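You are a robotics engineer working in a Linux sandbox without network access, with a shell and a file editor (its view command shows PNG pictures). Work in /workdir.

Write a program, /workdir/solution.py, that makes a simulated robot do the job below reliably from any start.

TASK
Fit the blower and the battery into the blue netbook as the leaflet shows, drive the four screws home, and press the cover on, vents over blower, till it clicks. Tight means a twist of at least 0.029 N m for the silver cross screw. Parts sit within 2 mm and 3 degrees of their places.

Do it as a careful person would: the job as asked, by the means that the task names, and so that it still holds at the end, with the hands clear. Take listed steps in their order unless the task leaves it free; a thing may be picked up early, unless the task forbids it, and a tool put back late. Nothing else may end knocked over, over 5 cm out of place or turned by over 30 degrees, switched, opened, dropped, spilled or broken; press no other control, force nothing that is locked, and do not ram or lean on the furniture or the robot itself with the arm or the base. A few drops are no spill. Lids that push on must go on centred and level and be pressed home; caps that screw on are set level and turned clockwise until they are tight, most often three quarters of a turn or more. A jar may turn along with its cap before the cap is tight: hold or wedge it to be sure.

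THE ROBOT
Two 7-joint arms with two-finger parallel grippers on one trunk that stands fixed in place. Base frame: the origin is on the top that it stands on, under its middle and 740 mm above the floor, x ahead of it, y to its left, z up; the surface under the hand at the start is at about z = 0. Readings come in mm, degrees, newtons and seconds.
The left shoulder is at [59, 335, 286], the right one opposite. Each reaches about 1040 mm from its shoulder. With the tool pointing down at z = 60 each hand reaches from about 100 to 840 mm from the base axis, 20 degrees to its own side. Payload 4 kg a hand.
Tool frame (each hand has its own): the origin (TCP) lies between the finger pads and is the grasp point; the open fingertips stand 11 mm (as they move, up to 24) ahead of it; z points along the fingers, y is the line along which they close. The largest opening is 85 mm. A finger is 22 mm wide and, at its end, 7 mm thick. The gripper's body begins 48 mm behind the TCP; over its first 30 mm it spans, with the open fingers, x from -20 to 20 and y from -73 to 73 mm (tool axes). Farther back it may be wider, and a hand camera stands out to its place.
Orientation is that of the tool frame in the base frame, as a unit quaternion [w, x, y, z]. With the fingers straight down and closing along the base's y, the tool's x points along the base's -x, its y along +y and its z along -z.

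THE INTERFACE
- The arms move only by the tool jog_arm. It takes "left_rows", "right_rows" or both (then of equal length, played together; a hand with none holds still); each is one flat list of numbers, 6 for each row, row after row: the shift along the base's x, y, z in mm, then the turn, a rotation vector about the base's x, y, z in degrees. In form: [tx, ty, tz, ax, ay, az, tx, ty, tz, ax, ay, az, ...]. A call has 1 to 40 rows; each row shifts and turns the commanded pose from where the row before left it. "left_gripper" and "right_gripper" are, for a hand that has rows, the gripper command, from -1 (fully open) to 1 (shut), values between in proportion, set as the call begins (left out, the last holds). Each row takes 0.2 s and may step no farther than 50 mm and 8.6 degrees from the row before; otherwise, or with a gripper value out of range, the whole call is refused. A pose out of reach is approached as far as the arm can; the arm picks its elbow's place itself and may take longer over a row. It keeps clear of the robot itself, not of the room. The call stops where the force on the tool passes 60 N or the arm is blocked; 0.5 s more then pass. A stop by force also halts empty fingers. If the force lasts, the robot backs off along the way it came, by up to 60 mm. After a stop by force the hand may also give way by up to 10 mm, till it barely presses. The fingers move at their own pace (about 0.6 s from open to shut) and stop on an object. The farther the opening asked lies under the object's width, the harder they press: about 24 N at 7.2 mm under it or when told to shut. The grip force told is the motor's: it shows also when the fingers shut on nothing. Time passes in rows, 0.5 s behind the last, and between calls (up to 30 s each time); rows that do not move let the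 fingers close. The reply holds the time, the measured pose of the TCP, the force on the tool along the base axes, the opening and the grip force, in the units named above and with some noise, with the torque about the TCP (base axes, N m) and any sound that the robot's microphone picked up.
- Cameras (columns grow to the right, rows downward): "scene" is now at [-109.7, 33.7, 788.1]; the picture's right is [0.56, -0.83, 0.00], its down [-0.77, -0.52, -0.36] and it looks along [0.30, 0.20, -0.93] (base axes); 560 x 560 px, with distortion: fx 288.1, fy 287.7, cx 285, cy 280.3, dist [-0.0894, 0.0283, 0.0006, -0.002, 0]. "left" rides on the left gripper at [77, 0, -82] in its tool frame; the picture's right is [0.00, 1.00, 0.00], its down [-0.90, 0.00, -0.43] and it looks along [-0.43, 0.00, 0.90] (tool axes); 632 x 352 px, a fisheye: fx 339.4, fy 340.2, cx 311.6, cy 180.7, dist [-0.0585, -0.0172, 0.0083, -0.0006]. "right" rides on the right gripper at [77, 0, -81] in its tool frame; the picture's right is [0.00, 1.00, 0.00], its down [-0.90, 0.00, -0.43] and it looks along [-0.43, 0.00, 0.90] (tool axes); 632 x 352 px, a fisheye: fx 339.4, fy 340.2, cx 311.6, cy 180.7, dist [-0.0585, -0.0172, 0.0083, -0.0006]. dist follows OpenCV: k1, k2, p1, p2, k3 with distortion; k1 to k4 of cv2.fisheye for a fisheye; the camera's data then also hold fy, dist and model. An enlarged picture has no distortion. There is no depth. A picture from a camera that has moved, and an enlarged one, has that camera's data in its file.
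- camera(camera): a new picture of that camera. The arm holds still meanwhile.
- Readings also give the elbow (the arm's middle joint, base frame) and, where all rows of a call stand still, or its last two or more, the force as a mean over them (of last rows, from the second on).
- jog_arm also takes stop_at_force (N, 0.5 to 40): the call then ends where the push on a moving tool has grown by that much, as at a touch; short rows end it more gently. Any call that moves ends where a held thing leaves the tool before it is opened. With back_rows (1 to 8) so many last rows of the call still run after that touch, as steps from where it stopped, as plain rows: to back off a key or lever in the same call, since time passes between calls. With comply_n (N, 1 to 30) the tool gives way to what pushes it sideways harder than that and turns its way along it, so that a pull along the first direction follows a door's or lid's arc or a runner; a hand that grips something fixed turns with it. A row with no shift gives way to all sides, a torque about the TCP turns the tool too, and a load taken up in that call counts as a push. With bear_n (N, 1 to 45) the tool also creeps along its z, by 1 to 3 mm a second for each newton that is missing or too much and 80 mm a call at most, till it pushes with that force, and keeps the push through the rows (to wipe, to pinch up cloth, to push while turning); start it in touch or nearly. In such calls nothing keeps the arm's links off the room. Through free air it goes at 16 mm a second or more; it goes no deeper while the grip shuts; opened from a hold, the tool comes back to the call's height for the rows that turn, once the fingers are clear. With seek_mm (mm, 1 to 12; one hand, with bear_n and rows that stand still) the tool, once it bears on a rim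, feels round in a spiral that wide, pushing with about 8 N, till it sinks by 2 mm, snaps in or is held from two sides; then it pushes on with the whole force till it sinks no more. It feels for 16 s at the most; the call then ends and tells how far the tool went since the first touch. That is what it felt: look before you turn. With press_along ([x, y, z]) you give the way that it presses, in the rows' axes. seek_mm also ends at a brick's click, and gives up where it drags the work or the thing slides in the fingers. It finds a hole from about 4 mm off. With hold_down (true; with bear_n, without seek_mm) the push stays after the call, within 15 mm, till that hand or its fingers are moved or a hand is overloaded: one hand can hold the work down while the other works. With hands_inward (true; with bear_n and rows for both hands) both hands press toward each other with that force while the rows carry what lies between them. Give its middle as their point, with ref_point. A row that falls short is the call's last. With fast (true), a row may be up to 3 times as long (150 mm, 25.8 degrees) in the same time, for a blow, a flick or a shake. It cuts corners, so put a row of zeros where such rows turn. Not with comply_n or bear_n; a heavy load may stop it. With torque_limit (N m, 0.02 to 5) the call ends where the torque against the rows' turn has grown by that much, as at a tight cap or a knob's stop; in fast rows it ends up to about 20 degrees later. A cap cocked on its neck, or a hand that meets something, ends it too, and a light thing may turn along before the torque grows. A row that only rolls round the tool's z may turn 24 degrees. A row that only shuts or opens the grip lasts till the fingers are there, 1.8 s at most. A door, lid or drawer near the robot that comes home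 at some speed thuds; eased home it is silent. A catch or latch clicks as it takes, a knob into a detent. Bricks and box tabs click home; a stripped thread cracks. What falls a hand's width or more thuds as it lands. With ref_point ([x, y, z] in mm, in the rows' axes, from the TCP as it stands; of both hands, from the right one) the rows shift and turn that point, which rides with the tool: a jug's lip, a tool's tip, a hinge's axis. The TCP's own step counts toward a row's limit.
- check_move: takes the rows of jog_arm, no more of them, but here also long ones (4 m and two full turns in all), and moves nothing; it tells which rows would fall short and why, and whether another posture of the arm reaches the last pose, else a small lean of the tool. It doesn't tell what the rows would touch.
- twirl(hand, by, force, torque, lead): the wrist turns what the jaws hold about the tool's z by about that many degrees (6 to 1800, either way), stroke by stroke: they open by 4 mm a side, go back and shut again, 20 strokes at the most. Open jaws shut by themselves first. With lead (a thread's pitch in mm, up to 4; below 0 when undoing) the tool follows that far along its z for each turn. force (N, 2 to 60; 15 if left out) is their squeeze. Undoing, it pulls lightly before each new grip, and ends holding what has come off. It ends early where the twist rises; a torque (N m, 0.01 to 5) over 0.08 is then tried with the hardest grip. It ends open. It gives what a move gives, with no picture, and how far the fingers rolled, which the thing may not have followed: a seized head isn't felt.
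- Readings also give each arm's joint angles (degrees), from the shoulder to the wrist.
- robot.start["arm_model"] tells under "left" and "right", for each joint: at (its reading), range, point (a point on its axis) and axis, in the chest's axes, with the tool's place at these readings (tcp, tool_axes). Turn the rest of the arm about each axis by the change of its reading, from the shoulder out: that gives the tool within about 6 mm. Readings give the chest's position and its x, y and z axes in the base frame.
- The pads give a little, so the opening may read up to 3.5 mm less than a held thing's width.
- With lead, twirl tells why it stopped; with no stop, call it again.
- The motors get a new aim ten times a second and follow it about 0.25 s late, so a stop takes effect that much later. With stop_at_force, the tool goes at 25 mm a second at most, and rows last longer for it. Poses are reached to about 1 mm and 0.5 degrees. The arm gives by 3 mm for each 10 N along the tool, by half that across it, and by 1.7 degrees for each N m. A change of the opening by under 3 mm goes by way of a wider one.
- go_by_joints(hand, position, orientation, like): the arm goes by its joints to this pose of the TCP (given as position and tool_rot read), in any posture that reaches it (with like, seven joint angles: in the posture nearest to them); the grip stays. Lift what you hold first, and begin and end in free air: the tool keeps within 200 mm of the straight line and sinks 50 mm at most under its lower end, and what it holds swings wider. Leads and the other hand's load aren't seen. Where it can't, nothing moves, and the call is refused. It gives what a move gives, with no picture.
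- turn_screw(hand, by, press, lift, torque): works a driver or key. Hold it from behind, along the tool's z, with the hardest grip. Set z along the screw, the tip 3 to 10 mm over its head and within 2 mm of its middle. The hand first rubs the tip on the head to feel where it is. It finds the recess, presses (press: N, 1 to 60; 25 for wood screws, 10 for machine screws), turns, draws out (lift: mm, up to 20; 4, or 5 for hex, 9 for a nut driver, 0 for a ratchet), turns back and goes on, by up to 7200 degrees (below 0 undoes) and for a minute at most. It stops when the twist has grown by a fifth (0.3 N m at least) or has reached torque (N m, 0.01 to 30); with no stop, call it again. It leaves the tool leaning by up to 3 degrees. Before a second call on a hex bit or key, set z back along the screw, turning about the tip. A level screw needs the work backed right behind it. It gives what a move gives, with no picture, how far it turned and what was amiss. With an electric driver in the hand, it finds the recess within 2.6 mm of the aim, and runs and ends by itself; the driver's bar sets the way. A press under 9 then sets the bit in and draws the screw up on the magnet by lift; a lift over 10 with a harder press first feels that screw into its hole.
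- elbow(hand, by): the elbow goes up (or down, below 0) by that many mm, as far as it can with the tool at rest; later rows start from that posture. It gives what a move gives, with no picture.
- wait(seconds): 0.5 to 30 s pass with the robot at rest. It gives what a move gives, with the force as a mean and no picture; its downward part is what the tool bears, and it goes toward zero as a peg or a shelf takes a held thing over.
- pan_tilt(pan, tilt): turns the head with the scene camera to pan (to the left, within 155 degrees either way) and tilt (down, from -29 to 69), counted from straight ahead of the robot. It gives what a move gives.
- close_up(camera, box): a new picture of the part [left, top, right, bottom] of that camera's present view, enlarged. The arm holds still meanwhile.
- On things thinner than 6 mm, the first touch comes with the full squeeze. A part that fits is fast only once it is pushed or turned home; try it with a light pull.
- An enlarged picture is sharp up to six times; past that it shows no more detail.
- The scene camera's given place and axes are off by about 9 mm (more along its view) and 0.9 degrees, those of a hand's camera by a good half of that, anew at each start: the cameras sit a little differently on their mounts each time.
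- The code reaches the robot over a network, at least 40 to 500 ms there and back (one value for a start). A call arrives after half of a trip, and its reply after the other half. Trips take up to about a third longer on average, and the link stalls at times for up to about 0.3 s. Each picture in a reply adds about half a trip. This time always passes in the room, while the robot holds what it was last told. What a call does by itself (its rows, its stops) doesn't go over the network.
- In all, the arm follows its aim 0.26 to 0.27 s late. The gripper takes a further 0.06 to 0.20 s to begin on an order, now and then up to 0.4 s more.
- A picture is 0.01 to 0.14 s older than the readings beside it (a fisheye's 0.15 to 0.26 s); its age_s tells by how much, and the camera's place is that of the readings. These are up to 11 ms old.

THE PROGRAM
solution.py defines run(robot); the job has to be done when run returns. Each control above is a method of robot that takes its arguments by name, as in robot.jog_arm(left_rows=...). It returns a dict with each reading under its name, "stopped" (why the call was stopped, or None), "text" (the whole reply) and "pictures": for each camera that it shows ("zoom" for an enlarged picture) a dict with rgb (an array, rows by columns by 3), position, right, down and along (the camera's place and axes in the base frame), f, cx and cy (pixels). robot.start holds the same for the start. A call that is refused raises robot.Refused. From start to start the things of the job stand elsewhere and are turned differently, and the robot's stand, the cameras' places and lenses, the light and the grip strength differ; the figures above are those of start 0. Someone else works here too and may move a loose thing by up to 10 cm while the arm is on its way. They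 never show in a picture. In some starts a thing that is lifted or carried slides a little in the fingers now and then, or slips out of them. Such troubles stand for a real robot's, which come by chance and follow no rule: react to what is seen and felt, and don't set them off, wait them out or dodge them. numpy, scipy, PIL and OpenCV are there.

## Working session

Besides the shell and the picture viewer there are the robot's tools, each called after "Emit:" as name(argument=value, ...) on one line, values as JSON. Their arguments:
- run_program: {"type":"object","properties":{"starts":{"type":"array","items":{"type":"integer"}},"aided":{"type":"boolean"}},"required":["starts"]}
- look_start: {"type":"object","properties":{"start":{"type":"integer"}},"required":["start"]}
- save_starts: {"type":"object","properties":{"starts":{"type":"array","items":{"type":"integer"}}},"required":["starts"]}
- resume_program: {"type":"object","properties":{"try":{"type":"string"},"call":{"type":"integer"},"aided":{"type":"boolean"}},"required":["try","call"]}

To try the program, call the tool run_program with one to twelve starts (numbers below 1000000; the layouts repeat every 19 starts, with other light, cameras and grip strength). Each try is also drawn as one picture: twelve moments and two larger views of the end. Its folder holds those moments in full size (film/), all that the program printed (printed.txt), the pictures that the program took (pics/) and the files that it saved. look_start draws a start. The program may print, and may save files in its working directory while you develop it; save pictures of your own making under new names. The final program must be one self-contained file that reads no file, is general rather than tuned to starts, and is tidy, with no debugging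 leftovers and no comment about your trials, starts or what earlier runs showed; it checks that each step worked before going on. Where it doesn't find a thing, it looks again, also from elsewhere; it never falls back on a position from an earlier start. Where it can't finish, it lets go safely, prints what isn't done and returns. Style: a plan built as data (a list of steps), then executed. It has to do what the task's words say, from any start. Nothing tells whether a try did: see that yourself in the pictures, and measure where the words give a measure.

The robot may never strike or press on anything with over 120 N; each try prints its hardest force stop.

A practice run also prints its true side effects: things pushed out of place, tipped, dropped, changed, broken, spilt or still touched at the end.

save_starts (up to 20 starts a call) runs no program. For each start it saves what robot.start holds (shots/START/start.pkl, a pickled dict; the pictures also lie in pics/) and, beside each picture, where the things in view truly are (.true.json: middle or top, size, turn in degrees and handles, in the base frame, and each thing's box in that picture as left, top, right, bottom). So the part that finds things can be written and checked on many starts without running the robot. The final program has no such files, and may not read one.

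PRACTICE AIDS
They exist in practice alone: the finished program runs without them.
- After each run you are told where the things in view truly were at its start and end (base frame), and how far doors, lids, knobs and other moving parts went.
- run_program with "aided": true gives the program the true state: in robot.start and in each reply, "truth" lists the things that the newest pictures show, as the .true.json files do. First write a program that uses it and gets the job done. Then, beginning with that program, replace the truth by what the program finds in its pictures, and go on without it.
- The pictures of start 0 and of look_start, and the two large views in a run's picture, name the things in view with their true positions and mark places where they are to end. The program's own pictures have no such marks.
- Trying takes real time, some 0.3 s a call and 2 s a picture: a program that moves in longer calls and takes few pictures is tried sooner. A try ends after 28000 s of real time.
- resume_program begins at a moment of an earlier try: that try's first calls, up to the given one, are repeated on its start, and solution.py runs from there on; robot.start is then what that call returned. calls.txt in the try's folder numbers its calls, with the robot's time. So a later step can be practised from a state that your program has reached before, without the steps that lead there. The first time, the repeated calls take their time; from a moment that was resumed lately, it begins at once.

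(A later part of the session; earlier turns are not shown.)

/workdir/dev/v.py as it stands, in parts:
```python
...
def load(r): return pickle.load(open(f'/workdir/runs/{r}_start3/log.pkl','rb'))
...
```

Emit:
run_program(starts=[121,126,127,128,130,131,133,135,138,139], aided=true)

```text
start 121: the program ran to its end; ended at 1587 s after 900 calls; force stops 0; side effects: none; picture: runs/056_start121/film.png
truly, at the start (base frame, mm): netbook blower middle [274.0, -61.0, 4.0], turned -69.0 degrees; flat netbook battery middle [292.0, 101.0, 17.0], turned 3.0 degrees; silver cross screw middle [148.0, -191.0, 6.0], turned -155.0 degrees; silver cross screw middle [138.0, 288.0, 6.0], turned 70.0 degrees; silver cross screw middle [157.0, 255.0, 6.0], turned 145.0 degrees; silver cross screw middle [263.0, 37.0, 6.0], turned 92.0 degrees; blue netbook cover middle [150.0, 629.0, 23.0], turned 58.0 degrees; green cross screwdriver middle [382.0, -16.0, 70.0], turned -91.0 degrees; screwdriver foot middle [381.0, -16.0, 20.0], turned -91.0 degrees; battery rest middle [292.0, 94.0, 6.0], turned 3.0 degrees; screw rail middle [200.0, -35.0, 9.0], turned -90.0 degrees; new case fan middle [220.0, -200.0, 5.0], turned -90.0 degrees; blue netbook middle [285.0, 300.0, 13.0], turned -90.0 degrees; leaflet middle [543.0, 325.0, 133.0], turned -93.0 degrees; mini computer lid middle [265.0, -370.0, 63.0], turned -90.0 degrees
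truly, at the end (base frame, mm): netbook blower middle [274.0, -61.0, 4.0], turned -69.0 degrees; flat netbook battery middle [292.0, 101.0, 17.0], turned 3.0 degrees; silver cross screw middle [148.0, -191.0, 6.0], turned -155.0 degrees; silver cross screw middle [138.0, 288.0, 6.0], turned 70.0 degrees; silver cross screw middle [157.0, 255.0, 6.0], turned 145.0 degrees; silver cross screw middle [308.0, 48.0, 3.0], turned 33.0 degrees; blue netbook cover middle [150.0, 629.0, 23.0], turned 58.0 degrees; green cross screwdriver middle [353.0, -33.0, 78.0], turned 10.0 degrees; battery rest middle [292.0, 94.0, 6.0], turned 3.0 degrees; screwdriver foot middle [378.0, -12.0, 20.0], turned -95.0 degrees; screw rail middle [200.0, -35.0, 9.0], turned -90.0 degrees; blue netbook middle [285.0, 300.0, 13.0], turned -90.0 degrees; new case fan middle [220.0, -200.0, 5.0], turned -90.0 degrees; leaflet middle [543.0, 325.0, 133.0], turned -93.0 degrees

start 126: the program ran to its end; ended at 1568 s after 780 calls; force stops 0; side effects: none; picture: runs/056_start126/film.png
truly, at the start (base frame, mm): netbook blower middle [280.0, -200.0, 4.0], turned 124.0 degrees; flat netbook battery middle [271.0, -13.0, 17.0], turned -2.0 degrees; silver cross screw middle [100.0, 222.0, 6.0], turned 160.0 degrees; silver cross screw middle [145.0, 178.0, 6.0], turned -16.0 degrees; silver cross screw middle [219.0, -222.0, 6.0], turned -89.0 degrees; silver cross screw middle [251.0, -117.0, 6.0], turned 134.0 degrees; blue netbook cover middle [260.0, 551.0, 23.0], turned 142.0 degrees; green cross screwdriver middle [379.0, -148.0, 70.0], turned -110.0 degrees; leaflet middle [547.0, 128.0, 133.0], turned -84.0 degrees; battery rest middle [271.0, -20.0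, 6.0], turned -2.0 degrees; cover rest middle [266.0, 475.0, 10.0], turned 78.0 degrees; screwdriver foot middle [378.0, -148.0, 20.0], turned -110.0 degrees; blue netbook middle [285.0, 200.0, 13.0], turned -90.0 degrees; screw rail middle [200.0, -135.0, 9.0], turned -90.0 degrees
truly, at the end (base frame, mm): netbook blower middle [275.0, -189.0, 4.0], turned 127.0 degrees; flat netbook battery middle [271.0, -10.0, 17.0], turned 0.0 degrees; silver cross screw middle [100.0, 222.0, 6.0], turned 160.0 degrees; silver cross screw middle [145.0, 178.0, 6.0], turned -16.0 degrees; silver cross screw middle [219.0, -222.0, 6.0], turned -89.0 degrees; silver cross screw middle [222.0, -113.0, 6.0], turned 35.0 degrees; blue netbook cover middle [260.0, 551.0, 23.0], turned 142.0 degrees; green cross screwdriver middle [339.0, -132.0, 31.0], turned -81.0 degrees; screwdriver foot middle [385.0, -141.0, 20.0], turned -124.0 degrees; battery rest middle [271.0, -20.0, 6.0], turned -2.0 degrees; screw rail middle [198.0, -134.0, 9.0], turned -93.0 degrees; new case fan middle [220.0, -300.0, 5.0], turned -90.0 degrees; leaflet middle [547.0, 128.0, 133.0], turned -84.0 degrees; mini computer lid middle [265.0, -470.0, 63.0], turned -90.0 degrees; blue netbook middle [285.0, 200.0, 13.0], turned -90.0 degrees; mini computer middle [265.0, -470.0, 29.0], turned -90.0 degrees

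start 127: the program ran to its end; ended at 1586 s after 407 calls; force stops 0; side effects: none; picture: runs/056_start127/film.png
truly, at the start (base frame, mm): netbook blower middle [46.0, -99.0, 4.0], turned 17.0 degrees; flat netbook battery middle [240.0, -258.0, 17.0], turned 0.0 degrees; silver cross screw middle [221.0, -372.0, 6.0], turned 117.0 degrees; silver cross screw middle [66.0, -106.0, 14.0], turned -100.0 degrees; silver cross screw middle [194.0, -444.0, 6.0], turned -3.0 degrees; blue netbook cover middle [300.0, 289.0, 23.0], turned -153.0 degrees; leaflet middle [493.0, -153.0, 133.0], turned -90.0 degrees; blue netbook middle [235.0, -50.0, 13.0], turned -90.0 degrees; leaflet middle [429.0, -750.0, 133.0], turned -90.0 degrees; green cross screwdriver middle [351.0, -342.0, 70.0], turned -92.0 degrees; battery rest middle [240.0, -265.0, 6.0], turned 0.0 degrees; cover rest middle [355.0, 231.0, 10.0], turned 105.0 degrees; screwdriver foot middle [350.0, -342.0, 20.0], turned -92.0 degrees; mini computer lid middle [215.0, -720.0, 63.0], turned -90.0 degrees; mini computer middle [215.0, -720.0, 29.0], turned -90.0 degrees; new case fan middle [170.0, -550.0, 5.0], turned -90.0 degrees
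truly, at the end (base frame, mm): netbook blower middle [280.0, 35.0, 14.0], turned -90.0 degrees; flat netbook battery middle [193.0, -49.0, 15.0], turned -90.0 degrees; silver cross screw middle [152.0, -27.0, 13.0], turned -56.0 degrees; silver cross screw middle [176.0, 58.0, 21.0], turned -52.0 degrees; silver cross screw middle [194.0, -444.0, 6.0], turned -3.0 degrees; blue netbook cover middle [300.0, 289.0, 23.0], turned -153.0 degrees; blue netbook middle [235.0, -49.0, 13.0], turned -90.0 degrees; cover rest middle [355.0, 231.0, 10.0], turned 105.0 degrees; battery rest middle [240.0, -265.0, 6.0], turned 0.0 degrees; leaflet middle [493.0, -153.0, 133.0], turned -90.0 degrees; screwdriver foot middle [350.0, -342.0, 20.0], turned -92.0 degrees; green cross screwdriver middle [351.0, -342.0, 70.0], turned -92.0 degrees; screw rail middle [150.0, -385.0, 9.0], turned -90.0 degrees

start 128: the program ran to its end; ended at 1654 s after 742 calls; force stops 0; side effects: none; picture: runs/056_start128/film.png
truly, at the start (base frame, mm): netbook blower middle [99.0, 207.0, 4.0], turned -108.0 degrees; flat netbook battery middle [301.0, -16.0, 17.0], turned 1.0 degrees; silver cross screw middle [116.0, -124.0, 6.0], turned 141.0 degrees; silver cross screw middle [138.0, -73.0, 6.0], turned 162.0 degrees; silver cross screw middle [470.0, -119.0, 6.0], turned 26.0 degrees; silver cross screw middle [126.0, 104.0, 6.0], turned 89.0 degrees; blue netbook cover middle [240.0, 584.0, 23.0], turned 24.0 degrees; green cross screwdriver middle [312.0, -106.0, 70.0], turned -88.0 degrees; leaflet middle [560.0, 124.0, 133.0], turned -84.0 degrees; battery rest middle [301.0, -23.0, 6.0], turned 1.0 degrees; blue netbook middle [285.0, 200.0,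 13.0], turned -90.0 degrees; screwdriver foot middle [311.0, -106.0, 20.0], turned -87.0 degrees; screw rail middle [200.0, -135.0, 9.0], turned -90.0 degrees; cover rest middle [264.0, 519.0, 10.0], turned 87.0 degrees
truly, at the end (base frame, mm): netbook blower middle [99.0, 207.0, 4.0], turned -108.0 degrees; flat netbook battery middle [300.0, -24.0, 17.0], turned 4.0 degrees; silver cross screw middle [470.0, -119.0, 6.0], turned 26.0 degrees; silver cross screw middle [126.0, 104.0, 6.0], turned 89.0 degrees; blue netbook cover middle [240.0, 584.0, 23.0], turned 24.0 degrees

start 130: the program ran to its end; ended at 1554 s after 861 calls; force stops 0; side effects: none; picture: runs/056_start130/film.png
truly, at the start (base frame, mm): netbook blower middle [238.0, 30.0, 4.0], turned -90.0 degrees; flat netbook battery middle [256.0, 136.0, 17.0], turned 1.0 degrees; silver cross screw middle [272.0, -25.0, 6.0], turned 26.0 degrees; silver cross screw middle [86.0, -129.0, 6.0], turned 19.0 degrees; silver cross screw middle [112.0, 93.0, 6.0], turned 154.0 degrees; silver cross screw middle [243.0, 18.0, 14.0], turned 37.0 degrees; blue netbook cover middle [197.0, 723.0, 23.0], turned -133.0 degrees; leaflet middle [526.0, 353.0, 133.0], turned -83.0 degrees; green cross screwdriver middle [353.0, 35.0, 70.0], turned -118.0 degrees; screwdriver foot middle [353.0, 36.0, 20.0], turned -118.0 degrees; blue netbook middle [235.0, 350.0, 13.0], turned -90.0 degrees; battery rest middle [256.0, 129.0, 6.0], turned 1.0 degrees; cover rest middle [217.0, 660.0, 10.0], turned 113.0 degrees; screw rail middle [150.0, 15.0, 9.0], turned -90.0 degrees
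truly, at the end (base frame, mm): netbook blower middle [236.0, 30.0, 4.0], turned -86.0 degrees; flat netbook battery middle [257.0, 178.0, 12.0], turned 5.0 degrees; silver cross screw middle [270.0, -36.0, 3.0], turned -63.0 degrees; silver cross screw middle [112.0, 93.0, 6.0], turned 154.0 degrees; silver cross screw middle [241.0, 18.0, 14.0], turned 41.0 degrees; blue netbook cover middle [197.0, 723.0, 23.0], turned -133.0 degrees; screwdriver foot middle [341.0, 17.0, 20.0], turned -125.0 degrees; battery rest middle [321.0, 86.0, 6.0], turned 63.0 degrees; green cross screwdriver middle [290.0, 74.0, 11.0], turned 30.0 degrees; screw rail middle [150.0, 15.0, 9.0], turned -90.0 degrees; new case fan middle [170.0, -150.0, 5.0], turned -90.0 degrees; mini computer lid middle [215.0, -320.0, 63.0], turned -90.0 degrees; leaflet middle [429.0, -350.0, 133.0], turned -90.0 degrees; mini computer middle [215.0, -320.0, 29.0], turned -90.0 degrees; leaflet middle [526.0, 353.0, 133.0], turned -83.0 degrees; blue netbook middle [254.0, 377.0, 13.0], turned -87.0 degrees

start 131: the program ran to its end; ended at 1572 s after 860 calls; force stops 0; side effects: none; picture: runs/056_start131/film.png
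truly, at the start (base frame, mm): netbook blower middle [382.0, -161.0, 4.0], turned 108.0 degrees; flat netbook battery middle [290.0, 42.0, 17.0], turned 0.0 degrees; silver cross screw middle [121.0, -11.0, 6.0], turned -66.0 degrees; silver cross screw middle [144.0, -78.0, 6.0], turned -15.0 degrees; silver cross screw middle [283.0, -131.0, 6.0], turned 136.0 degrees; silver cross screw middle [123.0, 216.0, 6.0], turned 19.0 degrees; blue netbook cover middle [179.0, 594.0, 23.0], turned 75.0 degrees; green cross screwdriver middle [333.0, -49.0, 70.0], turned -70.0 degrees; screwdriver foot middle [332.0, -49.0, 20.0], turned -70.0 degrees; battery rest middle [290.0, 35.0, 6.0], turned 0.0 degrees; leaflet middle [534.0, 178.0, 133.0], turned -88.0 degrees; screw rail middle [200.0, -85.0, 9.0], turned -90.0 degrees; blue netbook middle [285.0, 250.0, 13.0], turned -90.0 degrees; new case fan middle [220.0, -250.0, 5.0], turned -90.0 degrees; cover rest middle [148.0, 553.0, 10.0], turned 63.0 degrees
truly, at the end (base frame, mm): netbook blower middle [382.0, -161.0, 4.0], turned 108.0 degrees; flat netbook battery middle [290.0, 42.0, 17.0], turned 0.0 degrees; silver cross screw middle [121.0, -11.0, 6.0], turned -66.0 degrees; silver cross screw middle [144.0, -78.0, 6.0], turned -15.0 degrees; silver cross screw middle [283.0, -131.0, 6.0], turned 136.0 degrees; silver cross screw middle [123.0, 216.0, 6.0], turned 19.0 degrees; blue netbook cover middle [179.0, 594.0, 23.0], turned 75.0 degrees; green cross screwdriver middle [343.0, -79.0, 79.0], turned -72.0 degrees; screw rail middle [200.0, -85.0, 9.0], turned -90.0 degrees; battery rest middle [290.0, 35.0, 6.0], turned 0.0 degrees; screwdriver foot middle [332.0, -50.0, 20.0], turned -70.0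 degrees; new case fan middle [220.0, -250.0, 5.0], turned -90.0 degrees; blue netbook middle [285.0, 250.0, 13.0], turned -90.0 degrees; leaflet middle [534.0, 178.0, 133.0], turned -88.0 degrees

start 133: the program ran to its end; ended at 1655 s after 737 calls; force stops 0; side effects: nb screw is still touched; picture: runs/056_start133/film.png
truly, at the start (base frame, mm): netbook blower middle [326.0, -133.0, 4.0], turned -74.0 degrees; flat netbook battery middle [306.0, -5.0, 17.0], turned 3.0 degrees; silver cross screw middle [131.0, 125.0, 6.0], turned 73.0 degrees; silver cross screw middle [77.0, -204.0, 6.0], turned -126.0 degrees; silver cross screw middle [241.0, -81.0, 6.0], turned 109.0 degrees; silver cross screw middle [116.0, -67.0, 6.0], turned 140.0 degrees; blue netbook cover middle [177.0, 556.0, 23.0], turned 115.0 degrees; green cross screwdriver middle [488.0, -17.0, 70.0], turned -120.0 degrees; battery rest middle [306.0, -12.0, 6.0], turned 3.0 degrees; screwdriver foot middle [487.0, -16.0, 20.0], turned -120.0 degrees; leaflet middle [579.0, 266.0, 133.0], turned -91.0 degrees; blue netbook middle [285.0, 200.0, 13.0], turned -90.0 degrees; screw rail middle [200.0, -135.0, 9.0], turned -90.0 degrees
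truly, at the end (base frame, mm): netbook blower middle [327.0, 286.0, 14.0], turned -90.0 degrees; flat netbook battery middle [241.0, 200.0, 15.0], turned -90.0 degrees; silver cross screw middle [216.0, 312.0, 13.0], turned -8.0 degrees; silver cross screw middle [414.0, 291.0, 53.0], turned 131.0 degrees; silver cross screw middle [198.0, 209.0, 13.0], turned -54.0 degrees; blue netbook cover middle [177.0, 556.0, 23.0], turned 115.0 degrees; leaflet middle [579.0, 266.0, 133.0], turned -91.0 degrees; blue netbook middle [284.0, 200.0, 13.0], turned -90.0 degrees; green cross screwdriver middle [488.0, -17.0, 70.0], turned -120.0 degrees; screwdriver foot middle [487.0, -16.0, 20.0], turned -120.0 degrees; battery rest middle [306.0, -12.0, 6.0], turned 3.0 degrees

start 135: the program ran to its end; ended at 1588 s after 655 calls; force stops 0; side effects: none; picture: runs/056_start135/film.png
truly, at the start (base frame, mm): netbook blower middle [225.0, -68.0, 4.0], turned -92.0 degrees; flat netbook battery middle [222.0, 42.0, 17.0], turned -8.0 degrees; silver cross screw middle [93.0, 152.0, 6.0], turned -7.0 degrees; silver cross screw middle [-1.0, 182.0, 6.0], turned 128.0 degrees; silver cross screw middle [90.0, 190.0, 6.0], turned 1.0 degrees; blue netbook cover middle [198.0, 558.0, 23.0], turned -4.0 degrees; green cross screwdriver middle [333.0, -89.0, 70.0], turned -85.0 degrees; screwdriver foot middle [332.0, -89.0, 20.0], turned -85.0 degrees; battery rest middle [221.0, 35.0, 6.0], turned -8.0 degrees; leaflet middle [499.0, 293.0, 133.0], turned -93.0 degrees; cover rest middle [237.0, 556.0, 10.0], turned 68.0 degrees; blue netbook middle [235.0, 250.0, 13.0], turned -90.0 degrees; screw rail middle [150.0, -85.0, 9.0], turned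 -90.0 degrees
truly, at the end (base frame, mm): netbook blower middle [294.0, 336.0, 14.0], turned -89.0 degrees; flat netbook battery middle [209.0, 249.0, 15.0], turned -89.0 degrees; silver cross screw middle [190.0, 356.0, 21.0], turned 55.0 degrees; silver cross screw middle [169.0, 188.0, 13.0], turned 176.0 degrees; silver cross screw middle [380.0, 60.0, 6.0], turned -81.0 degrees; blue netbook cover middle [198.0, 558.0, 23.0], turned -4.0 degrees; blue netbook middle [252.0, 250.0, 13.0], turned -89.0 degrees; cover rest middle [237.0, 556.0, 10.0], turned 68.0 degrees; leaflet middle [499.0, 293.0, 133.0], turned -93.0 degrees; battery rest middle [221.0, 35.0, 6.0], turned -8.0 degrees; screw rail middle [150.0, -85.0, 9.0], turned -90.0 degrees

start 138: the program ran to its end; ended at 1568 s after 902 calls; force stops 0; side effects: none; picture: runs/056_start138/film.png
truly, at the start (base frame, mm): netbook blower middle [249.0, -165.0, 4.0], turned -70.0 degrees; flat netbook battery middle [240.0, -58.0, 17.0], turned 0.0 degrees; silver cross screw middle [29.0, 121.0, 6.0], turned 33.0 degrees; silver cross screw middle [79.0, -38.0, 6.0], turned 59.0 degrees; silver cross screw middle [193.0, -169.0, 6.0], turned 29.0 degrees; silver cross screw middle [229.0, -154.0, 14.0], turned 153.0 degrees; blue netbook cover middle [216.0, 556.0, 21.0], turned 10.0 degrees; green cross screwdriver middle [362.0, -186.0, 70.0], turned -65.0 degrees; leaflet middle [521.0, 226.0, 133.0], turned -88.0 degrees; blue netbook middle [235.0, 150.0, 13.0], turned -90.0 degrees; battery rest middle [240.0, -65.0, 6.0], turned 0.0 degrees; screwdriver foot middle [361.0, -187.0, 20.0], turned -65.0 degrees; cover rest middle [190.0, 508.0, 10.0],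 turned 99.0 degrees
truly, at the end (base frame, mm): netbook blower middle [278.0, 235.0, 14.0], turned -90.0 degrees; flat netbook battery middle [191.0, 151.0, 15.0], turned -90.0 degrees; silver cross screw middle [174.0, 257.0, 21.0], turned 97.0 degrees; silver cross screw middle [79.0, -38.0, 6.0], turned 59.0 degrees; silver cross screw middle [171.0, 37.0, 22.0], turned -5.0 degrees; silver cross screw middle [149.0, 60.0, 13.0], turned 149.0 degrees; blue netbook cover middle [216.0, 556.0, 21.0], turned 10.0 degrees; battery rest middle [240.0, -65.0, 6.0], turned 0.0 degrees; blue netbook middle [234.0, 150.0, 13.0], turned -90.0 degrees; screw rail middle [150.0, -185.0, 9.0], turned -90.0 degrees; green cross screwdriver middle [362.0, -186.0, 70.0], turned -65.0 degrees; screwdriver foot middle [361.0, -187.0, 20.0], turned -65.0 degrees; new case fan middle [170.0, -350.0, 5.0], turned -90.0 degrees; leaflet middle [521.0, 226.0, 133.0], turned -88.0 degrees

start 139: the program ran to its end; ended at 1153 s after 594 calls; force stops 0; side effects: none; picture: runs/056_start139/film.png
truly, at the start (base frame, mm): netbook blower middle [243.0, -72.0, 4.0], turned -146.0 degrees; flat netbook battery middle [250.0, 78.0, 17.0], turned 0.0 degrees; silver cross screw middle [72.0, 105.0, 6.0], turned -47.0 degrees; silver cross screw middle [89.0, -116.0, 6.0], turned -48.0 degrees; silver cross screw middle [65.0, 218.0, 6.0], turned 98.0 degrees; blue netbook cover middle [105.0, 659.0, 22.0], turned 15.0 degrees; green cross screwdriver middle [336.0, -53.0, 70.0], turned -87.0 degrees; leaflet middle [512.0, 262.0, 133.0], turned -91.0 degrees; screwdriver foot middle [335.0, -53.0, 20.0], turned -87.0 degrees; battery rest middle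 [250.0, 71.0, 6.0], turned 0.0 degrees; blue netbook middle [235.0, 300.0, 13.0], turned -90.0 degrees; screw rail middle [150.0, -35.0, 9.0], turned -90.0 degrees; cover rest middle [125.0, 582.0, 10.0], turned 116.0 degrees
truly, at the end (base frame, mm): netbook blower middle [296.0, 386.0, 14.0], turned -90.0 degrees; flat netbook battery middle [210.0, 300.0, 15.0], turned -90.0 degrees; silver cross screw middle [165.0, 347.0, 13.0], turned 163.0 degrees; silver cross screw middle [192.0, 407.0, 21.0], turned 100.0 degrees; blue netbook cover middle [105.0, 659.0, 22.0], turned 15.0 degrees
Stopped (stand stray screws on the table: the battery is out of reach). Not done: stand stray screws on the table; drop test; stand a screw in hole 2; stand a screw in hole 3; stand a screw in hole 4; drive the screw in hole 1 home; drive the screw in hole 2 home; drive the screw in hole 3 home; drive the screw in hole 4 home; lay the cover on; press the cover till it clicks.
```

```bash
cd /workdir; for s in 127 133 135 138 139; do echo == $s; grep "STEP\|TROUBLE\|CRASH\|DROP\|make_way\|unset\|accept.*True\|push_out\|take screw" runs/056_start$s/trace.txt | grep -v "raise the hand\|test drop\|DROP \[" | sed 's/| screws/|/; s/\.0\([],)]\)/\1/g' | cut -c1-170 | awk '/drop test/{f=1} f' | head -48; done
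```

```text
== 127
[188 p47 t322] STEP 5 drop test
[201 p49 t340]   take screw 1 -> True
[201 p49 t340] DROP AT [122. -85.] 3
[209 p49 t356] STEP 7 look for a missing screw | [('ST', 355.2, -406, 0), ('ST', 194.2, -444.6, 0)] {0: 27.0}
[212 p50 t359] STEP 8 stand stray screws on the table | [('ST', 355.2, -406, 0), ('ST', 194.2, -444.6, 0), ('ST', 147.9, -171.8, 18)] {0: 27.0}
[227 p53 t376]   take screw 5 -> True
[233 p53 t386] STEP 9 drop test
[249 p55 t408]   take screw 5 -> True
[249 p55 t408] DROP AT [-69. -83.] 8
[256 p55 t418] STEP 11 look for a missing screw | [('ST', 355.2, -406, 0), ('ST', 194.2, -444.6, 0)] {0: 27.0}
[259 p56 t421] STEP 12 stand stray screws on the table | [('ST', 355.2, -406, 0), ('ST', 194.2, -444.6, 0), ('LI', 149, -28.2, 10)] {0: 27.0}
[262 p57 t424]   push_out screw 6 -> False
[278 p58 t576] TROUBLE Trouble("a screw doesn't come out of its hole") at unset_screw < make_way < stand_stray
[280 p58 t579] STEP 14 stand stray screws on the table | [('ST', 355.2, -406, 0), ('ST', 194.2, -444.6, 0), ('LI', 150.8, -30.1, 10)] {0: 27.0}
[283 p59 t585]   push_out screw 6 -> False
[299 p60 t737] TROUBLE Trouble("a screw doesn't come out of its hole") at unset_screw < make_way < stand_stray
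[301 p60 t740] STEP 16 stand stray screws on the table | [('ST', 355.2, -406, 0), ('ST', 194.2, -444.6, 0), ('LI', 150.6, -29.4, 10)] {0: 27.0}
[304 p61 t744]   push_out screw 6 -> False
[320 p62 t909] TROUBLE Trouble("a screw doesn't come out of its hole") at unset_screw < make_way < stand_stray
[322 p62 t912] STEP 18 stand stray screws on the table | [('ST', 355.2, -406, 0), ('ST', 194.2, -444.6, 0), ('LI', 150.8, -29.6, 10)] {0: 27.0}
[325 p63 t915]   push_out screw 6 -> False
[342 p64 t1079] TROUBLE Trouble("a screw doesn't come out of its hole") at unset_screw < make_way < stand_stray
[344 p64 t1081] STEP 20 stand stray screws on the table | [('ST', 355.2, -406, 0), ('ST', 194.2, -444.6, 0), ('LI', 151.5, -29.4, 10)] {0: 27.0}
[347 p65 t1085]   push_out screw 6 -> False
[363 p66 t1246] TROUBLE Trouble("a screw doesn't come out of its hole") at unset_screw < make_way < stand_stray
[365 p66 t1248] STEP 22 stand stray screws on the table | [('ST', 355.2, -406, 0), ('ST', 194.2, -444.6, 0), ('LI', 151.5, -29.5, 10)] {0: 27.0}
[368 p67 t1252]   push_out screw 6 -> False
[384 p68 t1415] TROUBLE Trouble("a screw doesn't come out of its hole") at unset_screw < make_way < stand_stray
[386 p68 t1418] STEP 24 stand stray screws on the table | [('ST', 355.2, -406, 0), ('ST', 194.2, -444.6, 0), ('LI', 152, -28.6, 10)] {0: 27.0}
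[389 p69 t1421]   push_out screw 6 -> False
[407 p70 t1586] TROUBLE Trouble("a screw doesn't come out of its hole") at unset_screw < make_way < stand_stray
== 133
[509 p98 t974] STEP 30 drop test
[522 p100 t998]   take screw 2 -> True
[522 p100 t998] DROP AT [  9. -84.] 10
[529 p100 t1008] STEP 32 look for a missing screw | [('ST', 78.4, -205.4, 0)] {0: 27.0}
[553 p110 t1037] STEP 33 stand stray screws on the table | [('ST', 78.4, -205.4, 0), ('LI', 198.4, 208.2, 10), ('LI', 243.9, 134.9, 18.6)] {0: 27.0}
[585 p117 t1099]   take screw 8 -> False
[602 p119 t1125]   take screw 8 -> False
[619 p121 t1150]   take screw 8 -> False
[626 p121 t1171]   push_out screw 8 -> True
[642 p123 t1196]   take screw 8 -> False
[659 p125 t1222]   take screw 8 -> False
[659 p125 t1222] TROUBLE Trouble('the screw 8 could not be gripped') at pick < stand_stray
[661 p125 t1224] STEP 35 stand stray screws on the table | [('ST', 78.4, -205.4, 0), ('LI', 198.4, 208.2, 10), ('LI', 246.4, 135.8, 18.6)] {0: 27.0}
[661 p125 t1224]   make_way screw 8 -> None
[661 p125 t1224] STEP 36 look for a missing screw | [('ST', 78.4, -205.4, 0), ('LI', 198.4, 208.2, 10)] {0: 27.0}
[666 p126 t1230] STEP 37 stand stray screws on the table | [('ST', 78.4, -205.4, 0), ('LI', 198.4, 208.2, 10), ('LI', 300.7, 276.1, 14.6)] {0: 27.0}
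[675 p129 t1239] TROUBLE Trouble('a screw is not where it was') at locate_screw < stand_stray
[677 p129 t1242] STEP 39 look for a missing screw | [('ST', 78.4, -205.4, 0), ('LI', 198.4, 208.2, 10)] {0: 27.0}
[691 p135 t1258] STEP 40 stand stray screws on the table | [('ST', 78.4, -205.4, 0), ('LI', 198.4, 208.2, 10)] {0: 27.0}
[694 p136 t1263]   push_out screw 7 -> False
[713 p137 t1452] TROUBLE Trouble("a screw doesn't come out of its hole") at unset_screw < make_way < stand_stray
[715 p137 t1454] STEP 42 stand stray screws on the table | [('ST', 78.4, -205.4, 0), ('LI', 197.1, 208.6, 10)] {0: 27.0}
[719 p138 t1459]   push_out screw 7 -> False
== 135
[171 p41 t287] STEP 5 drop test
[185 p43 t307]   take screw 1 -> True
[185 p43 t307] DROP AT [-67. -81.] 11
[185 p43 t307] TROUBLE Trouble("the screw 1 can't be brought to its place as it is held")
[186 p43 t308] TROUBLE Trouble('the held thing slipped out of the fingers') at command < _cmded < go < hop < nudge < lift < recover
[188 p43 t310] STEP 8 look for a missing screw | [('ST', 386, -0.2, 0), ('ST', 0, 182.5, 0)] {0: 27.0}
[191 p44 t313] STEP 9 drop test
[203 p46 t326]   take screw 5 -> True
[203 p46 t326] DROP AT [ -3. -83.] 3
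[209 p46 t335] STEP 11 look for a missing screw | [('ST', 386, -0.2, 0), ('ST', 0, 182.5, 0)] {0: 27.0}
[212 p47 t338] STEP 12 stand stray screws on the table | [('ST', 386, -0.2, 0), ('ST', 0, 182.5, 0), ('LI', 173.5, 262.9, 10)] {0: 27.0}
[215 p48 t341]   push_out screw 6 -> False
[234 p49 t408]   unset_screw 0 -> None
[234 p49 t408]   make_way screw 6 -> None
[234 p49 t408] STEP 13 stand stray screws on the table | [('ST', 386, -0.2, 0), ('ST', 0, 182.5, 0), ('LI', 174.1, 263.2, 10), ('ST', 380.1, 59.9, 0)] {}
[239 p50 t413]   push_out screw 6 -> False
[262 p53 t455]   make_way screw 6 -> None
[262 p53 t455] STEP 14 stand stray screws on the table | [('ST', 386, -0.2, 0), ('ST', 0, 182.5, 0), ('LI', 173.7, 262.9, 10), ('ST', 380.1, 59.9, 0)] {}
[273 p54 t484]   push_out screw 6 -> True
[273 p54 t484] STEP 15 stand stray screws on the table | [('ST', 386, -0.2, 0), ('ST', 0, 182.5, 0), ('LI', 180.8, 265.5, 10), ('ST', 380.1, 59.9, 0)] {}
[309 p61 t549]   take screw 6 -> True
[318 p61 t572] STEP 16 fit the battery | [('ST', 386, -0.2, 0), ('ST', 0, 182.5, 0), ('ST', 380, 460.3, 0), ('ST', 380.1, 59.9, 0)] {}
[348 p65 t625] STEP 17 stand a screw in hole 1 | [('ST', 386, -0.2, 0), ('ST', 0, 182.5, 0), ('ST', 380, 460.3, 0), ('ST', 380.1, 59.9, 0)] {}
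[352 p66 t631] TROUBLE Trouble("the screw 6 doesn't rest as it seemed to") at pick < set_screw
[354 p66 t634] STEP 19 stand stray screws on the table | [('ST', 386, -0.2, 0), ('ST', 0, 182.5, 0), ('LI', 385.6, 460.3, 0), ('ST', 380.1, 59.9, 0)] {}
[357 p67 t636]   push_out screw 6 -> False
[376 p69 t676]   take screw 6 -> True
[396 p70 t715]   take screw 6 -> True
[403 p70 t731] STEP 20 stand a screw in hole 1 | [('ST', 386, -0.2, 0), ('ST', 0, 182.5, 0), ('ST', 379.7, 460.3, 0), ('ST', 380.1, 59.9, 0)] {}
[420 p72 t755]   take screw 6 -> True
[424 p72 t760] TROUBLE Trouble('the held thing slipped out of the fingers') at command < _cmded < look < set_screw
[426 p72 t762] STEP 22 look for a missing screw | [('ST', 386, -0.2, 0), ('ST', 0, 182.5, 0), ('ST', 380.1, 59.9, 0)] {}
[502 p97 t878] STEP 23 stand stray screws on the table | [('ST', 386, -0.2, 0), ('ST', 0, 182.5, 0), ('ST', 380.1, 59.9, 0), ('LI', 190.9, 345.7, 18.4)] {}
[516 p99 t903]   take screw 8 -> True
[525 p99 t928] STEP 24 stand a screw in hole 1 | [('ST', 386, -0.2, 0), ('ST', 0, 182.5, 0), ('ST', 380.1, 59.9, 0), ('ST', 379.6, 460.3, 0)] {}
[541 p101 t951]   take screw 8 -> True
[560 p104 t973] STEP 25 drop test
[577 p106 t1000]   take screw 4 -> True
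[577 p106 t1000] DROP AT [ 85. -83.] 6
[581 p106 t1005] STEP 27 look for a missing screw | [('ST', 386, -0.2, 0), ('ST', 380.1, 59.9, 0)] {0: 27.0}
[584 p107 t1008] STEP 28 stand stray screws on the table | [('ST', 386, -0.2, 0), ('ST', 380.1, 59.9, 0), ('LI', 169.6, 188.1, 10)] {0: 27.0}
[587 p108 t1011]   push_out screw 9 -> False
[603 p109 t1178] TROUBLE Trouble("a screw doesn't come out of its hole") at unset_screw < make_way < stand_stray
[605 p109 t1181] STEP 30 stand stray screws on the table | [('ST', 386, -0.2, 0), ('ST', 380.1, 59.9, 0), ('LI', 169.5, 188.2, 10)] {0: 27.0}
[609 p110 t1190]   push_out screw 9 -> False
[626 p111 t1399] TROUBLE Trouble("a screw doesn't come out of its hole") at unset_screw < make_way < stand_stray
[628 p111 t1401] STEP 32 stand stray screws on the table | [('ST', 386, -0.2, 0), ('ST', 380.1, 59.9, 0), ('LI', 168.7, 187.7, 10)] {0: 27.0}
[635 p112 t1412]   push_out screw 9 -> False
== 138
[164 p42 t294] STEP 5 drop test
[173 p44 t307]   take screw 3 -> False
[182 p47 t317] TROUBLE Trouble('a screw is not where it was')
[184 p47 t320] STEP 7 look for a missing screw | [('ST', 192.4, -168.2, 0)] {0: 27.0}
[219 p60 t362] STEP 8 stand stray screws on the table | [('ST', 192.4, -168.2, 0), ('LI', 337.5, -95, 0)] {0: 27.0}
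[234 p62 t386]   take screw 4 -> True
[243 p62 t405] STEP 9 drop test
[258 p64 t426]   take screw 4 -> True
[258 p64 t426] DROP AT [-51. -12.] 6
[264 p64 t434] STEP 11 look for a missing screw | [('ST', 192.4, -168.2, 0)] {0: 27.0}
[297 p77 t476] STEP 12 drop test
[331 p84 t539]   take screw 2 -> True
[331 p84 t539] DROP AT [-90. -80.] 3
[331 p84 t539] TROUBLE Trouble("the screw 2 can't be brought to its place as it is held")
[337 p84 t549] STEP 14 drop test
[355 p86 t583]   take screw 2 -> True
[355 p86 t583] DROP AT [-62. -81.] 5
[362 p86 t593] STEP 16 look for a missing screw | [] {0: 27.0}
[387 p95 t636] STEP 17 stand stray screws on the table | [('LI', 151.8, 191.6, 10), ('ST', 186, 230.1, 17.8), ('LI', 222.1, 186.1, 10)] {0: 27.0}
[396 p98 t647] TROUBLE Trouble('a screw is not where it was') at locate_screw < stand_stray
[398 p98 t650] STEP 19 look for a missing screw | [('LI', 151.8, 191.6, 10), ('LI', 222.1, 186.1, 10)] {0: 27.0}
[419 p106 t683] STEP 20 stand stray screws on the table | [('LI', 151.8, 191.6, 10), ('LI', 222.1, 186.1, 10)] {0: 27.0}
[422 p107 t688]   push_out screw 5 -> False
[441 p108 t745]   unset_screw 0 -> None
[441 p108 t745]   make_way screw 5 -> None
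[441 p108 t745] STEP 21 stand stray screws on the table | [('LI', 151.5, 191.5, 10), ('LI', 222.1, 186.1, 10), ('ST', 380.3, 259.4, 0)] {}
[445 p109 t750]   push_out screw 5 -> False
[470 p112 t796]   make_way screw 5 -> None
[470 p112 t796] STEP 22 stand stray screws on the table | [('LI', 151.9, 191.1, 10), ('LI', 222.1, 186.1, 10), ('ST', 380.3, 259.4, 0)] {}
[478 p113 t822]   push_out screw 5 -> True
[478 p113 t822] STEP 23 stand stray screws on the table | [('LI', 160.2, 191.1, 10), ('LI', 222.1, 186.1, 10), ('ST', 380.3, 259.4, 0)] {}
[497 p116 t865]   push_out screw 5 -> True
[497 p116 t865] STEP 24 stand stray screws on the table | [('LI', 161.4, 190.4, 10), ('LI', 222.1, 186.1, 10), ('ST', 380.3, 259.4, 0)] {}
[509 p117 t906]   push_out screw 5 -> True
[509 p117 t906] STEP 25 stand stray screws on the table | [('LI', 161.8, 191, 10), ('LI', 222.1, 186.1, 10), ('ST', 380.3, 259.4, 0)] {}
[528 p119 t940]   take screw 5 -> True
[536 p119 t957] STEP 26 stand stray screws on the table | [('ST', 380.2, 200.3, 0), ('LI', 222.1, 186.1, 10), ('ST', 380.3, 259.4, 0)] {}
[555 p121 t989]   take screw 7 -> True
[566 p121 t1012] STEP 27 fit the battery | [('ST', 380.2, 200.3, 0), ('ST', 379.9, 139.8, 0), ('ST', 380.3, 259.4, 0)] {}
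[593 p125 t1058] STEP 28 stand a screw in hole 1 | [('ST', 380.2, 200.3, 0), ('ST', 379.9, 139.8, 0), ('ST', 380.3, 259.4, 0)] {}
[608 p127 t1079]   take screw 8 -> True
[625 p130 t1105] STEP 29 drop test
[639 p132 t1125]   take screw 5 -> True
[639 p132 t1125] DROP AT [105. -58.] 6
[646 p132 t1135] STEP 31 look for a missing screw | [('ST', 379.9, 139.8, 0)] {0: 27.0}
[655 p137 t1142] STEP 32 stand stray screws on the table | [('ST', 379.9, 139.8, 0), ('LI', 192, 71.1, 18.8), ('ST', 77.7, -37.9, 0)] {0: 27.0}
[677 p140 t1186]   take screw 9 -> False
[689 p143 t1203] TROUBLE Trouble('a screw is not where it was') at locate_screw < sight < pick < stand_stray
== 139
[240 p46 t474] STEP 5 drop test
[254 p48 t499]   take screw 1 -> True
[254 p48 t499] DROP AT [-100.  -82.] 2
[254 p48 t499] TROUBLE Trouble("the screw 1 can't be brought to its place as it is held")
[261 p48 t511] STEP 7 drop test
[273 p50 t529]   take screw 1 -> True
[273 p50 t529] DROP AT [-116.  -82.] 8
[273 p50 t529] TROUBLE Trouble("the screw 1 can't be brought to its place as it is held")
[279 p50 t540] STEP 9 drop test
[291 p52 t557]   take screw 1 -> True
[291 p52 t557] DROP AT [-74. -83.] 7
[298 p52 t575] STEP 11 look for a missing screw | [('ST', 63.3, -87.9, 0), ('ST', 89.2, -115.4, 0)] {0: 27.0}
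[302 p53 t584] STEP 12 stand stray screws on the table | [('ST', 63.3, -87.9, 0), ('ST', 89.2, -115.4, 0), ('ST', 170.7, 360.7, 10)] {0: 27.0}
[305 p54 t589]   push_out screw 5 -> False
[321 p56 t624]   take screw 5 -> False
[325 p57 t636] TROUBLE Trouble("the screw 5 doesn't rest as it seemed to") at pick < move_aside < pick < stand_stray
[327 p57 t641] STEP 14 stand stray screws on the table | [('ST', 63.3, -87.9, 0), ('ST', 89.2, -115.4, 0), ('LI', 165.1, 346.6, 10)] {0: 27.0}
[330 p58 t644]   push_out screw 5 -> False
[333 p59 t651] TROUBLE OutOfReach('the battery is out of reach') at poke < unset_screw < make_way < stand_stray
[333 p59 t651] STEP 16 stand stray screws on the table | [('ST', 63.3, -87.9, 0), ('ST', 89.2, -115.4, 0), ('LI', 165.1, 346.3, 10)] {0: 27.0}
[336 p60 t655]   push_out screw 5 -> False
[339 p61 t662] TROUBLE OutOfReach('the battery is out of reach') at poke < unset_screw < make_way < stand_stray
[339 p61 t662] STEP 18 stand stray screws on the table | [('ST', 63.3, -87.9, 0), ('ST', 89.2, -115.4, 0), ('LI', 165.1, 346.4, 10)] {0: 27.0}
[342 p62 t666]   push_out screw 5 -> False
[345 p63 t673] TROUBLE OutOfReach('the battery is out of reach') at poke < unset_screw < make_way < stand_stray
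[345 p63 t673] STEP 20 stand stray screws on the table | [('ST', 63.3, -87.9, 0), ('ST', 89.2, -115.4, 0), ('LI', 164.9, 346.3, 10)] {0: 27.0}
[348 p64 t678]   push_out screw 5 -> False
[351 p65 t684] TROUBLE OutOfReach('the battery is out of reach') at poke < unset_screw < make_way < stand_stray
[351 p65 t684] STEP 22 stand stray screws on the table | [('ST', 63.3, -87.9, 0), ('ST', 89.2, -115.4, 0), ('LI', 165.3, 346.3, 10)] {0: 27.0}
[354 p66 t689]   push_out screw 5 -> False
[357 p67 t697] TROUBLE OutOfReach('the battery is out of reach') at poke < unset_screw < make_way < stand_stray
[357 p67 t697] STEP 24 stand stray screws on the table | [('ST', 63.3, -87.9, 0), ('ST', 89.2, -115.4, 0), ('LI', 164.9, 346.4, 10)] {0: 27.0}
[360 p68 t701]   push_out screw 5 -> False
[363 p69 t708] TROUBLE OutOfReach('the battery is out of reach') at poke < unset_screw < make_way < stand_stray
[363 p69 t708] STEP 26 stand stray screws on the table | [('ST', 63.3, -87.9, 0), ('ST', 89.2, -115.4, 0), ('LI', 165.2, 346.6, 10)] {0: 27.0}
[366 p70 t712]   push_out screw 5 -> False
[369 p71 t719] TROUBLE OutOfReach('the battery is out of reach') at poke < unset_screw < make_way < stand_stray
[369 p71 t719] STEP 28 stand stray screws on the table | [('ST', 63.3, -87.9, 0), ('ST', 89.2, -115.4, 0), ('LI', 165.2, 346.6, 10)] {0: 27.0}
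[372 p72 t723]   push_out screw 5 -> False
[375 p73 t730] TROUBLE OutOfReach('the battery is out of reach') at poke < unset_screw < make_way < stand_stray
[375 p73 t730] STEP 30 stand stray screws on the table | [('ST', 63.3, -87.9, 0), ('ST', 89.2, -115.4, 0), ('LI', 165.1, 346.4, 10)] {0: 27.0}
[378 p74 t735]   push_out screw 5 -> False
[381 p75 t741] TROUBLE OutOfReach('the battery is out of reach') at poke < unset_screw < make_way < stand_stray
[381 p75 t741] STEP 32 stand stray screws on the table | [('ST', 63.3, -87.9, 0), ('ST', 89.2, -115.4, 0), ('LI', 164.9, 346.6, 10)] {0: 27.0}
[384 p76 t746]   push_out screw 5 -> False
[387 p77 t753] TROUBLE OutOfReach('the battery is out of reach') at poke < unset_screw < make_way < stand_stray
[387 p77 t753] STEP 34 stand stray screws on the table | [('ST', 63.3, -87.9, 0), ('ST', 89.2, -115.4, 0), ('LI', 165.3, 346.2, 10)] {0: 27.0}
[390 p78 t758]   push_out screw 5 -> False
```

```bash
cd /workdir/dev; cat > t1.py <<'E'
import sys,pickle,numpy as np
def stream(p):
    f=open(p,'rb')
    while f.peek(1): yield pickle.load(f)
for run,a,b in (('056_start127',268,280),('056_start135',222,232),('056_start135',594,604),('056_start138',428,438),('056_start133',700,714)):
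  print('==',run)
  for i,(c,args,r,tag) in enumerate(stream(f'/workdir/runs/{run}/calls.bin'),1):
    if a<=i<=b and c not in('close_up','wait'):
        side=args.get('hand') or ('left' if 'left_rows' in args else 'right')
        print(i,r['t'],side[0],c,r.get(side+'_position'),np.round(r.get(side+'_joint angles')).astype(int).tolist(),r.get(side+'_contact_force'),r.get(side+'_opening'),(r.get('stopped') or '')[:90], ' | '.join(l for l in r['text'].splitlines() if c=='twirl' and not l.startswith(('left','right','chest','head','t:')))[:200])
E
python3 t1.py
```

```text
== 056_start127
268 437.2 l go_by_joints [175.7, 55.6, 71.1] [65, 24, -2, 132, 2, 24, 66] [0.7, -0.8, 0.7] 15.0  
269 439.2 l jog_arm [175.5, 55.9, 51.0] [66, 28, -2, 133, 2, 19, 66] [-0.5, -0.2, 1.3] 15.0  
270 440.2 l go_by_joints [175.6, 55.4, 45.6] [66, 29, -2, 133, 2, 18, 66] [0.4, 0.2, 0.5] 15.0  
271 441.4 l jog_arm [174.8, 56.3, 45.8] [66, 29, -2, 133, 2, 18, 66] [-2.6, 1.5, 0.2] 7.0  
272 468.2 l twirl [175.1, 56.5, 47.2] [94, 32, 36, 135, -46, 26, -63] [0.3, 0.2, -0.3] 13.1  fingers rolled: -360.0 | strokes: 3
273 469.4 l jog_arm [175.0, 56.5, 47.2] [94, 32, 36, 135, -46, 26, -64] [0.2, -0.5, -0.6] 7.1  
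274 505.8 l twirl [175.0, 56.6, 47.2] [87, 30, 28, 135, -39, 22, -71] [-0.4, 0.7, 0.4] 12.7  fingers rolled: -360.0 | strokes: 4
275 506.9 l jog_arm [175.0, 56.6, 47.2] [87, 30, 28, 135, -39, 22, -71] [0.5, 0.6, 0.3] 7.3  
276 535.9 l twirl [174.9, 56.9, 47.1] [82, 29, 20, 135, -31, 19, -62] [0.5, 0.7, -0.3] 12.9 it turns too hard, or the strokes slip, at about 0.09 N m fingers rolled: -134.0 | strokes: 4 | stopped: it turns too hard, or the strokes slip, at about 0.09 N m
277 537.0 l jog_arm [174.9, 56.9, 47.2] [82, 29, 20, 135, -31, 19, -62] [-0.3, 0.6, 0.8] 7.2  
278 575.9 l twirl [175.5, 57.6, 47.4] [78, 28, 16, 136, -28, 18, -65] [0.6, -0.5, -0.2] 13.0  fingers rolled: -360.0 | strokes: 4
279 577.4 l jog_arm [175.5, 57.6, 47.4] [78, 28, 16, 136, -28, 18, -65] [0.5, -0.5, 0.1] 21.7  
280 578.8 l go_by_joints [175.7, 57.3, 83.3] [79, 22, 16, 134, -16, 25, -76] [0.3, -0.3, 0.3] 21.7  
== 056_start135
222 357.8 r go_by_joints [192.9, 357.6, 45.9] [79, 70, 1, 34, -1, 76, -19] [-0.4, 0.0, 0.6] 15.1  
223 358.8 r jog_arm [192.8, 357.1, 45.8] [79, 70, 1, 34, -1, 76, -19] [-1.0, -0.5, 0.2] 7.2  
224 388.2 r twirl [191.4, 356.2, 52.7] [77, 70, -10, 34, 10, 77, 38] [-0.6, 0.1, -0.7] 7.2 it has come off its thread and is still held fingers rolled: -250.0 | strokes: 4 | stopped: it has come off its thread and is still held
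225 389.3 r go_by_joints [191.1, 356.0, 77.5] [77, 68, -10, 32, 10, 80, 38] [0.1, -0.2, 0.3] 7.2  
226 390.9 r go_by_joints [192.3, 357.0, 80.6] [77, 68, -10, 32, 10, 80, 38] [0.1, -0.4, 0.2] 7.2  
227 392.9 r go_by_joints [222.9, 289.5, 94.4] [67, 57, -15, 57, 8, 67, 20] [0.6, 0.0, 0.3] 7.2  
228 394.8 r go_by_joints [224.0, 196.2, 106.2] [57, 45, -19, 82, 6, 54, 2] [0.1, 0.0, 0.7] 7.2  
229 401.2 r go_by_joints [380.3, 60.5, 80.6] [50, 41, 0, 92, 0, 48, 115] [0.4, -0.5, -0.5] 7.2  
230 402.1 r go_by_joints [379.8, 59.4, 55.3] [50, 43, 0, 93, 0, 44, 114] [-1.2, -0.2, 0.6] 7.2  
231 403.1 r go_by_joints [380.1, 59.5, 38.4] [50, 45, 0, 94, 0, 42, 114] [0.2, 0.4, -0.1] 7.2  
232 406.2 r jog_arm [380.2, 60.0, 31.8] [50, 46, 0, 94, 0, 41, 114] [-0.4, 0.0, 0.1] 7.2 stopped in row 13 (right hand): the force on the tool changed by as much as was asked; the 
== 056_start135
594 1027.8 r jog_arm [191.9, 356.6, 51.2] [79, 69, 0, 34, 0, 76, -19] [-0.4, 0.6, 0.3] 15.1  
595 1028.6 r go_by_joints [191.8, 356.8, 45.6] [79, 70, 0, 34, 0, 76, -19] [-0.8, -0.1, 0.4] 15.1  
596 1029.6 r jog_arm [192.0, 356.6, 46.0] [79, 70, 0, 34, 0, 76, -19] [0.1, 0.0, -0.1] 6.7  
597 1066.6 r twirl [191.8, 356.7, 47.0] [78, 70, -2, 34, 2, 77, -20] [-0.7, -0.4, -0.4] 13.0  fingers rolled: -360.0 | strokes: 3
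598 1067.6 r jog_arm [191.8, 356.6, 47.0] [78, 70, -2, 34, 2, 76, -20] [-0.1, 0.6, 0.0] 6.6  
599 1103.4 r twirl [191.4, 355.7, 47.1] [78, 70, -4, 34, 3, 77, -20] [0.0, -0.9, -0.3] 13.0  fingers rolled: -360.0 | strokes: 3
600 1104.6 r jog_arm [191.4, 355.7, 47.1] [78, 70, -4, 34, 3, 77, -20] [0.0, -0.2, 0.1] 7.0  
601 1140.8 r twirl [191.4, 356.2, 47.3] [78, 71, -4, 32, 4, 78, -20] [-0.5, 0.2, 0.7] 13.4  fingers rolled: -360.0 | strokes: 3
602 1142.0 r jog_arm [191.4, 356.2, 47.3] [78, 71, -4, 32, 4, 78, -20] [-0.2, -1.3, 0.5] 6.7  
603 1178.5 r twirl [191.3, 355.9, 47.3] [78, 71, -5, 32, 4, 79, -20] [-0.3, 0.3, -1.3] 13.1  fingers rolled: -360.0 | strokes: 3
604 1179.6 r jog_arm [191.3, 355.9, 47.2] [78, 71, -5, 32, 4, 79, -20] [0.2, 0.3, 0.3] 22.3  
== 056_start138
428 707.3 r jog_arm [176.0, 256.8, 50.1] [79, 54, 1, 70, -1, 56, -48] [0.1, -0.2, 0.6] 15.2  
429 708.2 r go_by_joints [176.0, 257.2, 45.2] [79, 54, 1, 71, -1, 56, -48] [0.1, 1.4, -0.1] 15.2  
430 709.3 r jog_arm [175.7, 257.3, 46.1] [79, 54, 1, 71, -1, 56, -48] [-0.6, 1.8, 2.0] 7.2  
431 728.5 r twirl [175.4, 257.7, 52.3] [73, 54, -12, 70, 12, 57, -7] [-0.6, -0.1, 0.3] 7.2 it has come off its thread and is still held fingers rolled: -230.0 | strokes: 2 | stopped: it has come off its thread and is still held
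432 729.5 r go_by_joints [175.5, 258.4, 77.5] [73, 52, -13, 69, 12, 60, -7] [0.5, 0.0, 0.1] 7.2  
433 730.6 r go_by_joints [177.1, 259.8, 80.4] [72, 52, -13, 68, 12, 60, -6] [0.3, 0.5, -0.8] 7.2  
434 735.7 r go_by_joints [380.1, 259.5, 80.2] [61, 62, -2, 45, 2, 73, 78] [-0.1, -0.8, -0.2] 7.2  
435 736.7 r go_by_joints [380.7, 260.1, 56.0] [61, 64, -2, 47, 2, 70, 78] [-0.1, 0.6, 0.6] 7.2  
436 737.7 r go_by_joints [379.9, 260.6, 39.2] [61, 65, -2, 47, 2, 68, 78] [0.0, -0.4, 0.7] 7.2  
437 738.6 r go_by_joints [379.7, 260.4, 37.7] [61, 65, -2, 47, 2, 68, 78] [0.6, 0.5, 0.2] 7.2  
438 739.5 r go_by_joints [379.7, 260.3, 38.7] [61, 65, -2, 47, 2, 68, 78] [0.5, -0.7, 0.2] 7.2  
== 056_start133
700 1277.1 r jog_arm [294.8, -329.6, 1016.6] [2, -25, 0, 45, 2, 60, 115] [-0.3, 0.2, 0.6] 14.7  
701 1280.1 r go_by_joints [570.8, 73.5, 616.7] [36, 18, -4, 48, 3, 64, 72] [-0.1, 0.5, -0.1] 14.7  
702 1283.2 r go_by_joints [223.9, 306.2, 70.5] [75, 60, -2, 51, 2, 69, 28] [0.0, 0.1, -0.2] 14.7  
703 1284.1 r go_by_joints [224.3, 306.3, 70.9] [74, 60, -2, 51, 2, 69, 28] [0.0, -0.5, 0.2] 14.7  
704 1286.2 r jog_arm [224.6, 306.3, 50.3] [74, 62, -2, 52, 3, 66, 28] [0.0, -0.5, -0.4] 14.7  
705 1287.1 r go_by_joints [224.6, 306.7, 45.7] [74, 62, -2, 52, 3, 66, 28] [0.0, 0.6, -0.3] 14.7  
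706 1288.4 r jog_arm [223.4, 306.6, 45.6] [74, 62, -3, 52, 2, 66, 28] [-2.7, -0.8, 0.9] 7.4  
707 1327.4 r twirl [223.9, 306.3, 47.0] [72, 62, -8, 52, 8, 66, 26] [-0.5, -0.8, -0.6] 13.1  fingers rolled: -360.0 | strokes: 4
708 1328.5 r jog_arm [224.0, 306.3, 47.0] [72, 62, -8, 52, 8, 66, 26] [-0.2, -1.0, 0.9] 7.0  
709 1368.2 r twirl [223.8, 307.1, 47.3] [72, 62, -10, 53, 10, 66, 24] [-0.6, 0.5, -0.2] 13.2  fingers rolled: -360.0 | strokes: 4
710 1369.5 r jog_arm [223.8, 307.1, 47.3] [72, 62, -10, 53, 10, 66, 24] [-0.5, -0.5, 0.1] 7.1  
711 1409.9 r twirl [223.1, 307.0, 48.0] [71, 62, -12, 53, 12, 65, 23] [0.3, 0.2, 0.8] 13.1  fingers rolled: -360.0 | strokes: 4
712 1411.2 r jog_arm [223.1, 307.0, 47.9] [71, 62, -12, 53, 12, 65, 23] [0.0, -0.7, -0.5] 7.2  
713 1451.7 r twirl [223.3, 306.9, 48.5] [71, 62, -12, 54, 12, 65, 23] [0.7, -0.1, 0.1] 12.7  fingers rolled: -360.0 | strokes: 4
714 1452.8 r jog_arm [223.3, 306.8, 48.4] [71, 62, -12, 54, 12, 65, 23] [-0.3, 0.0, -0.4] 22.0  
```

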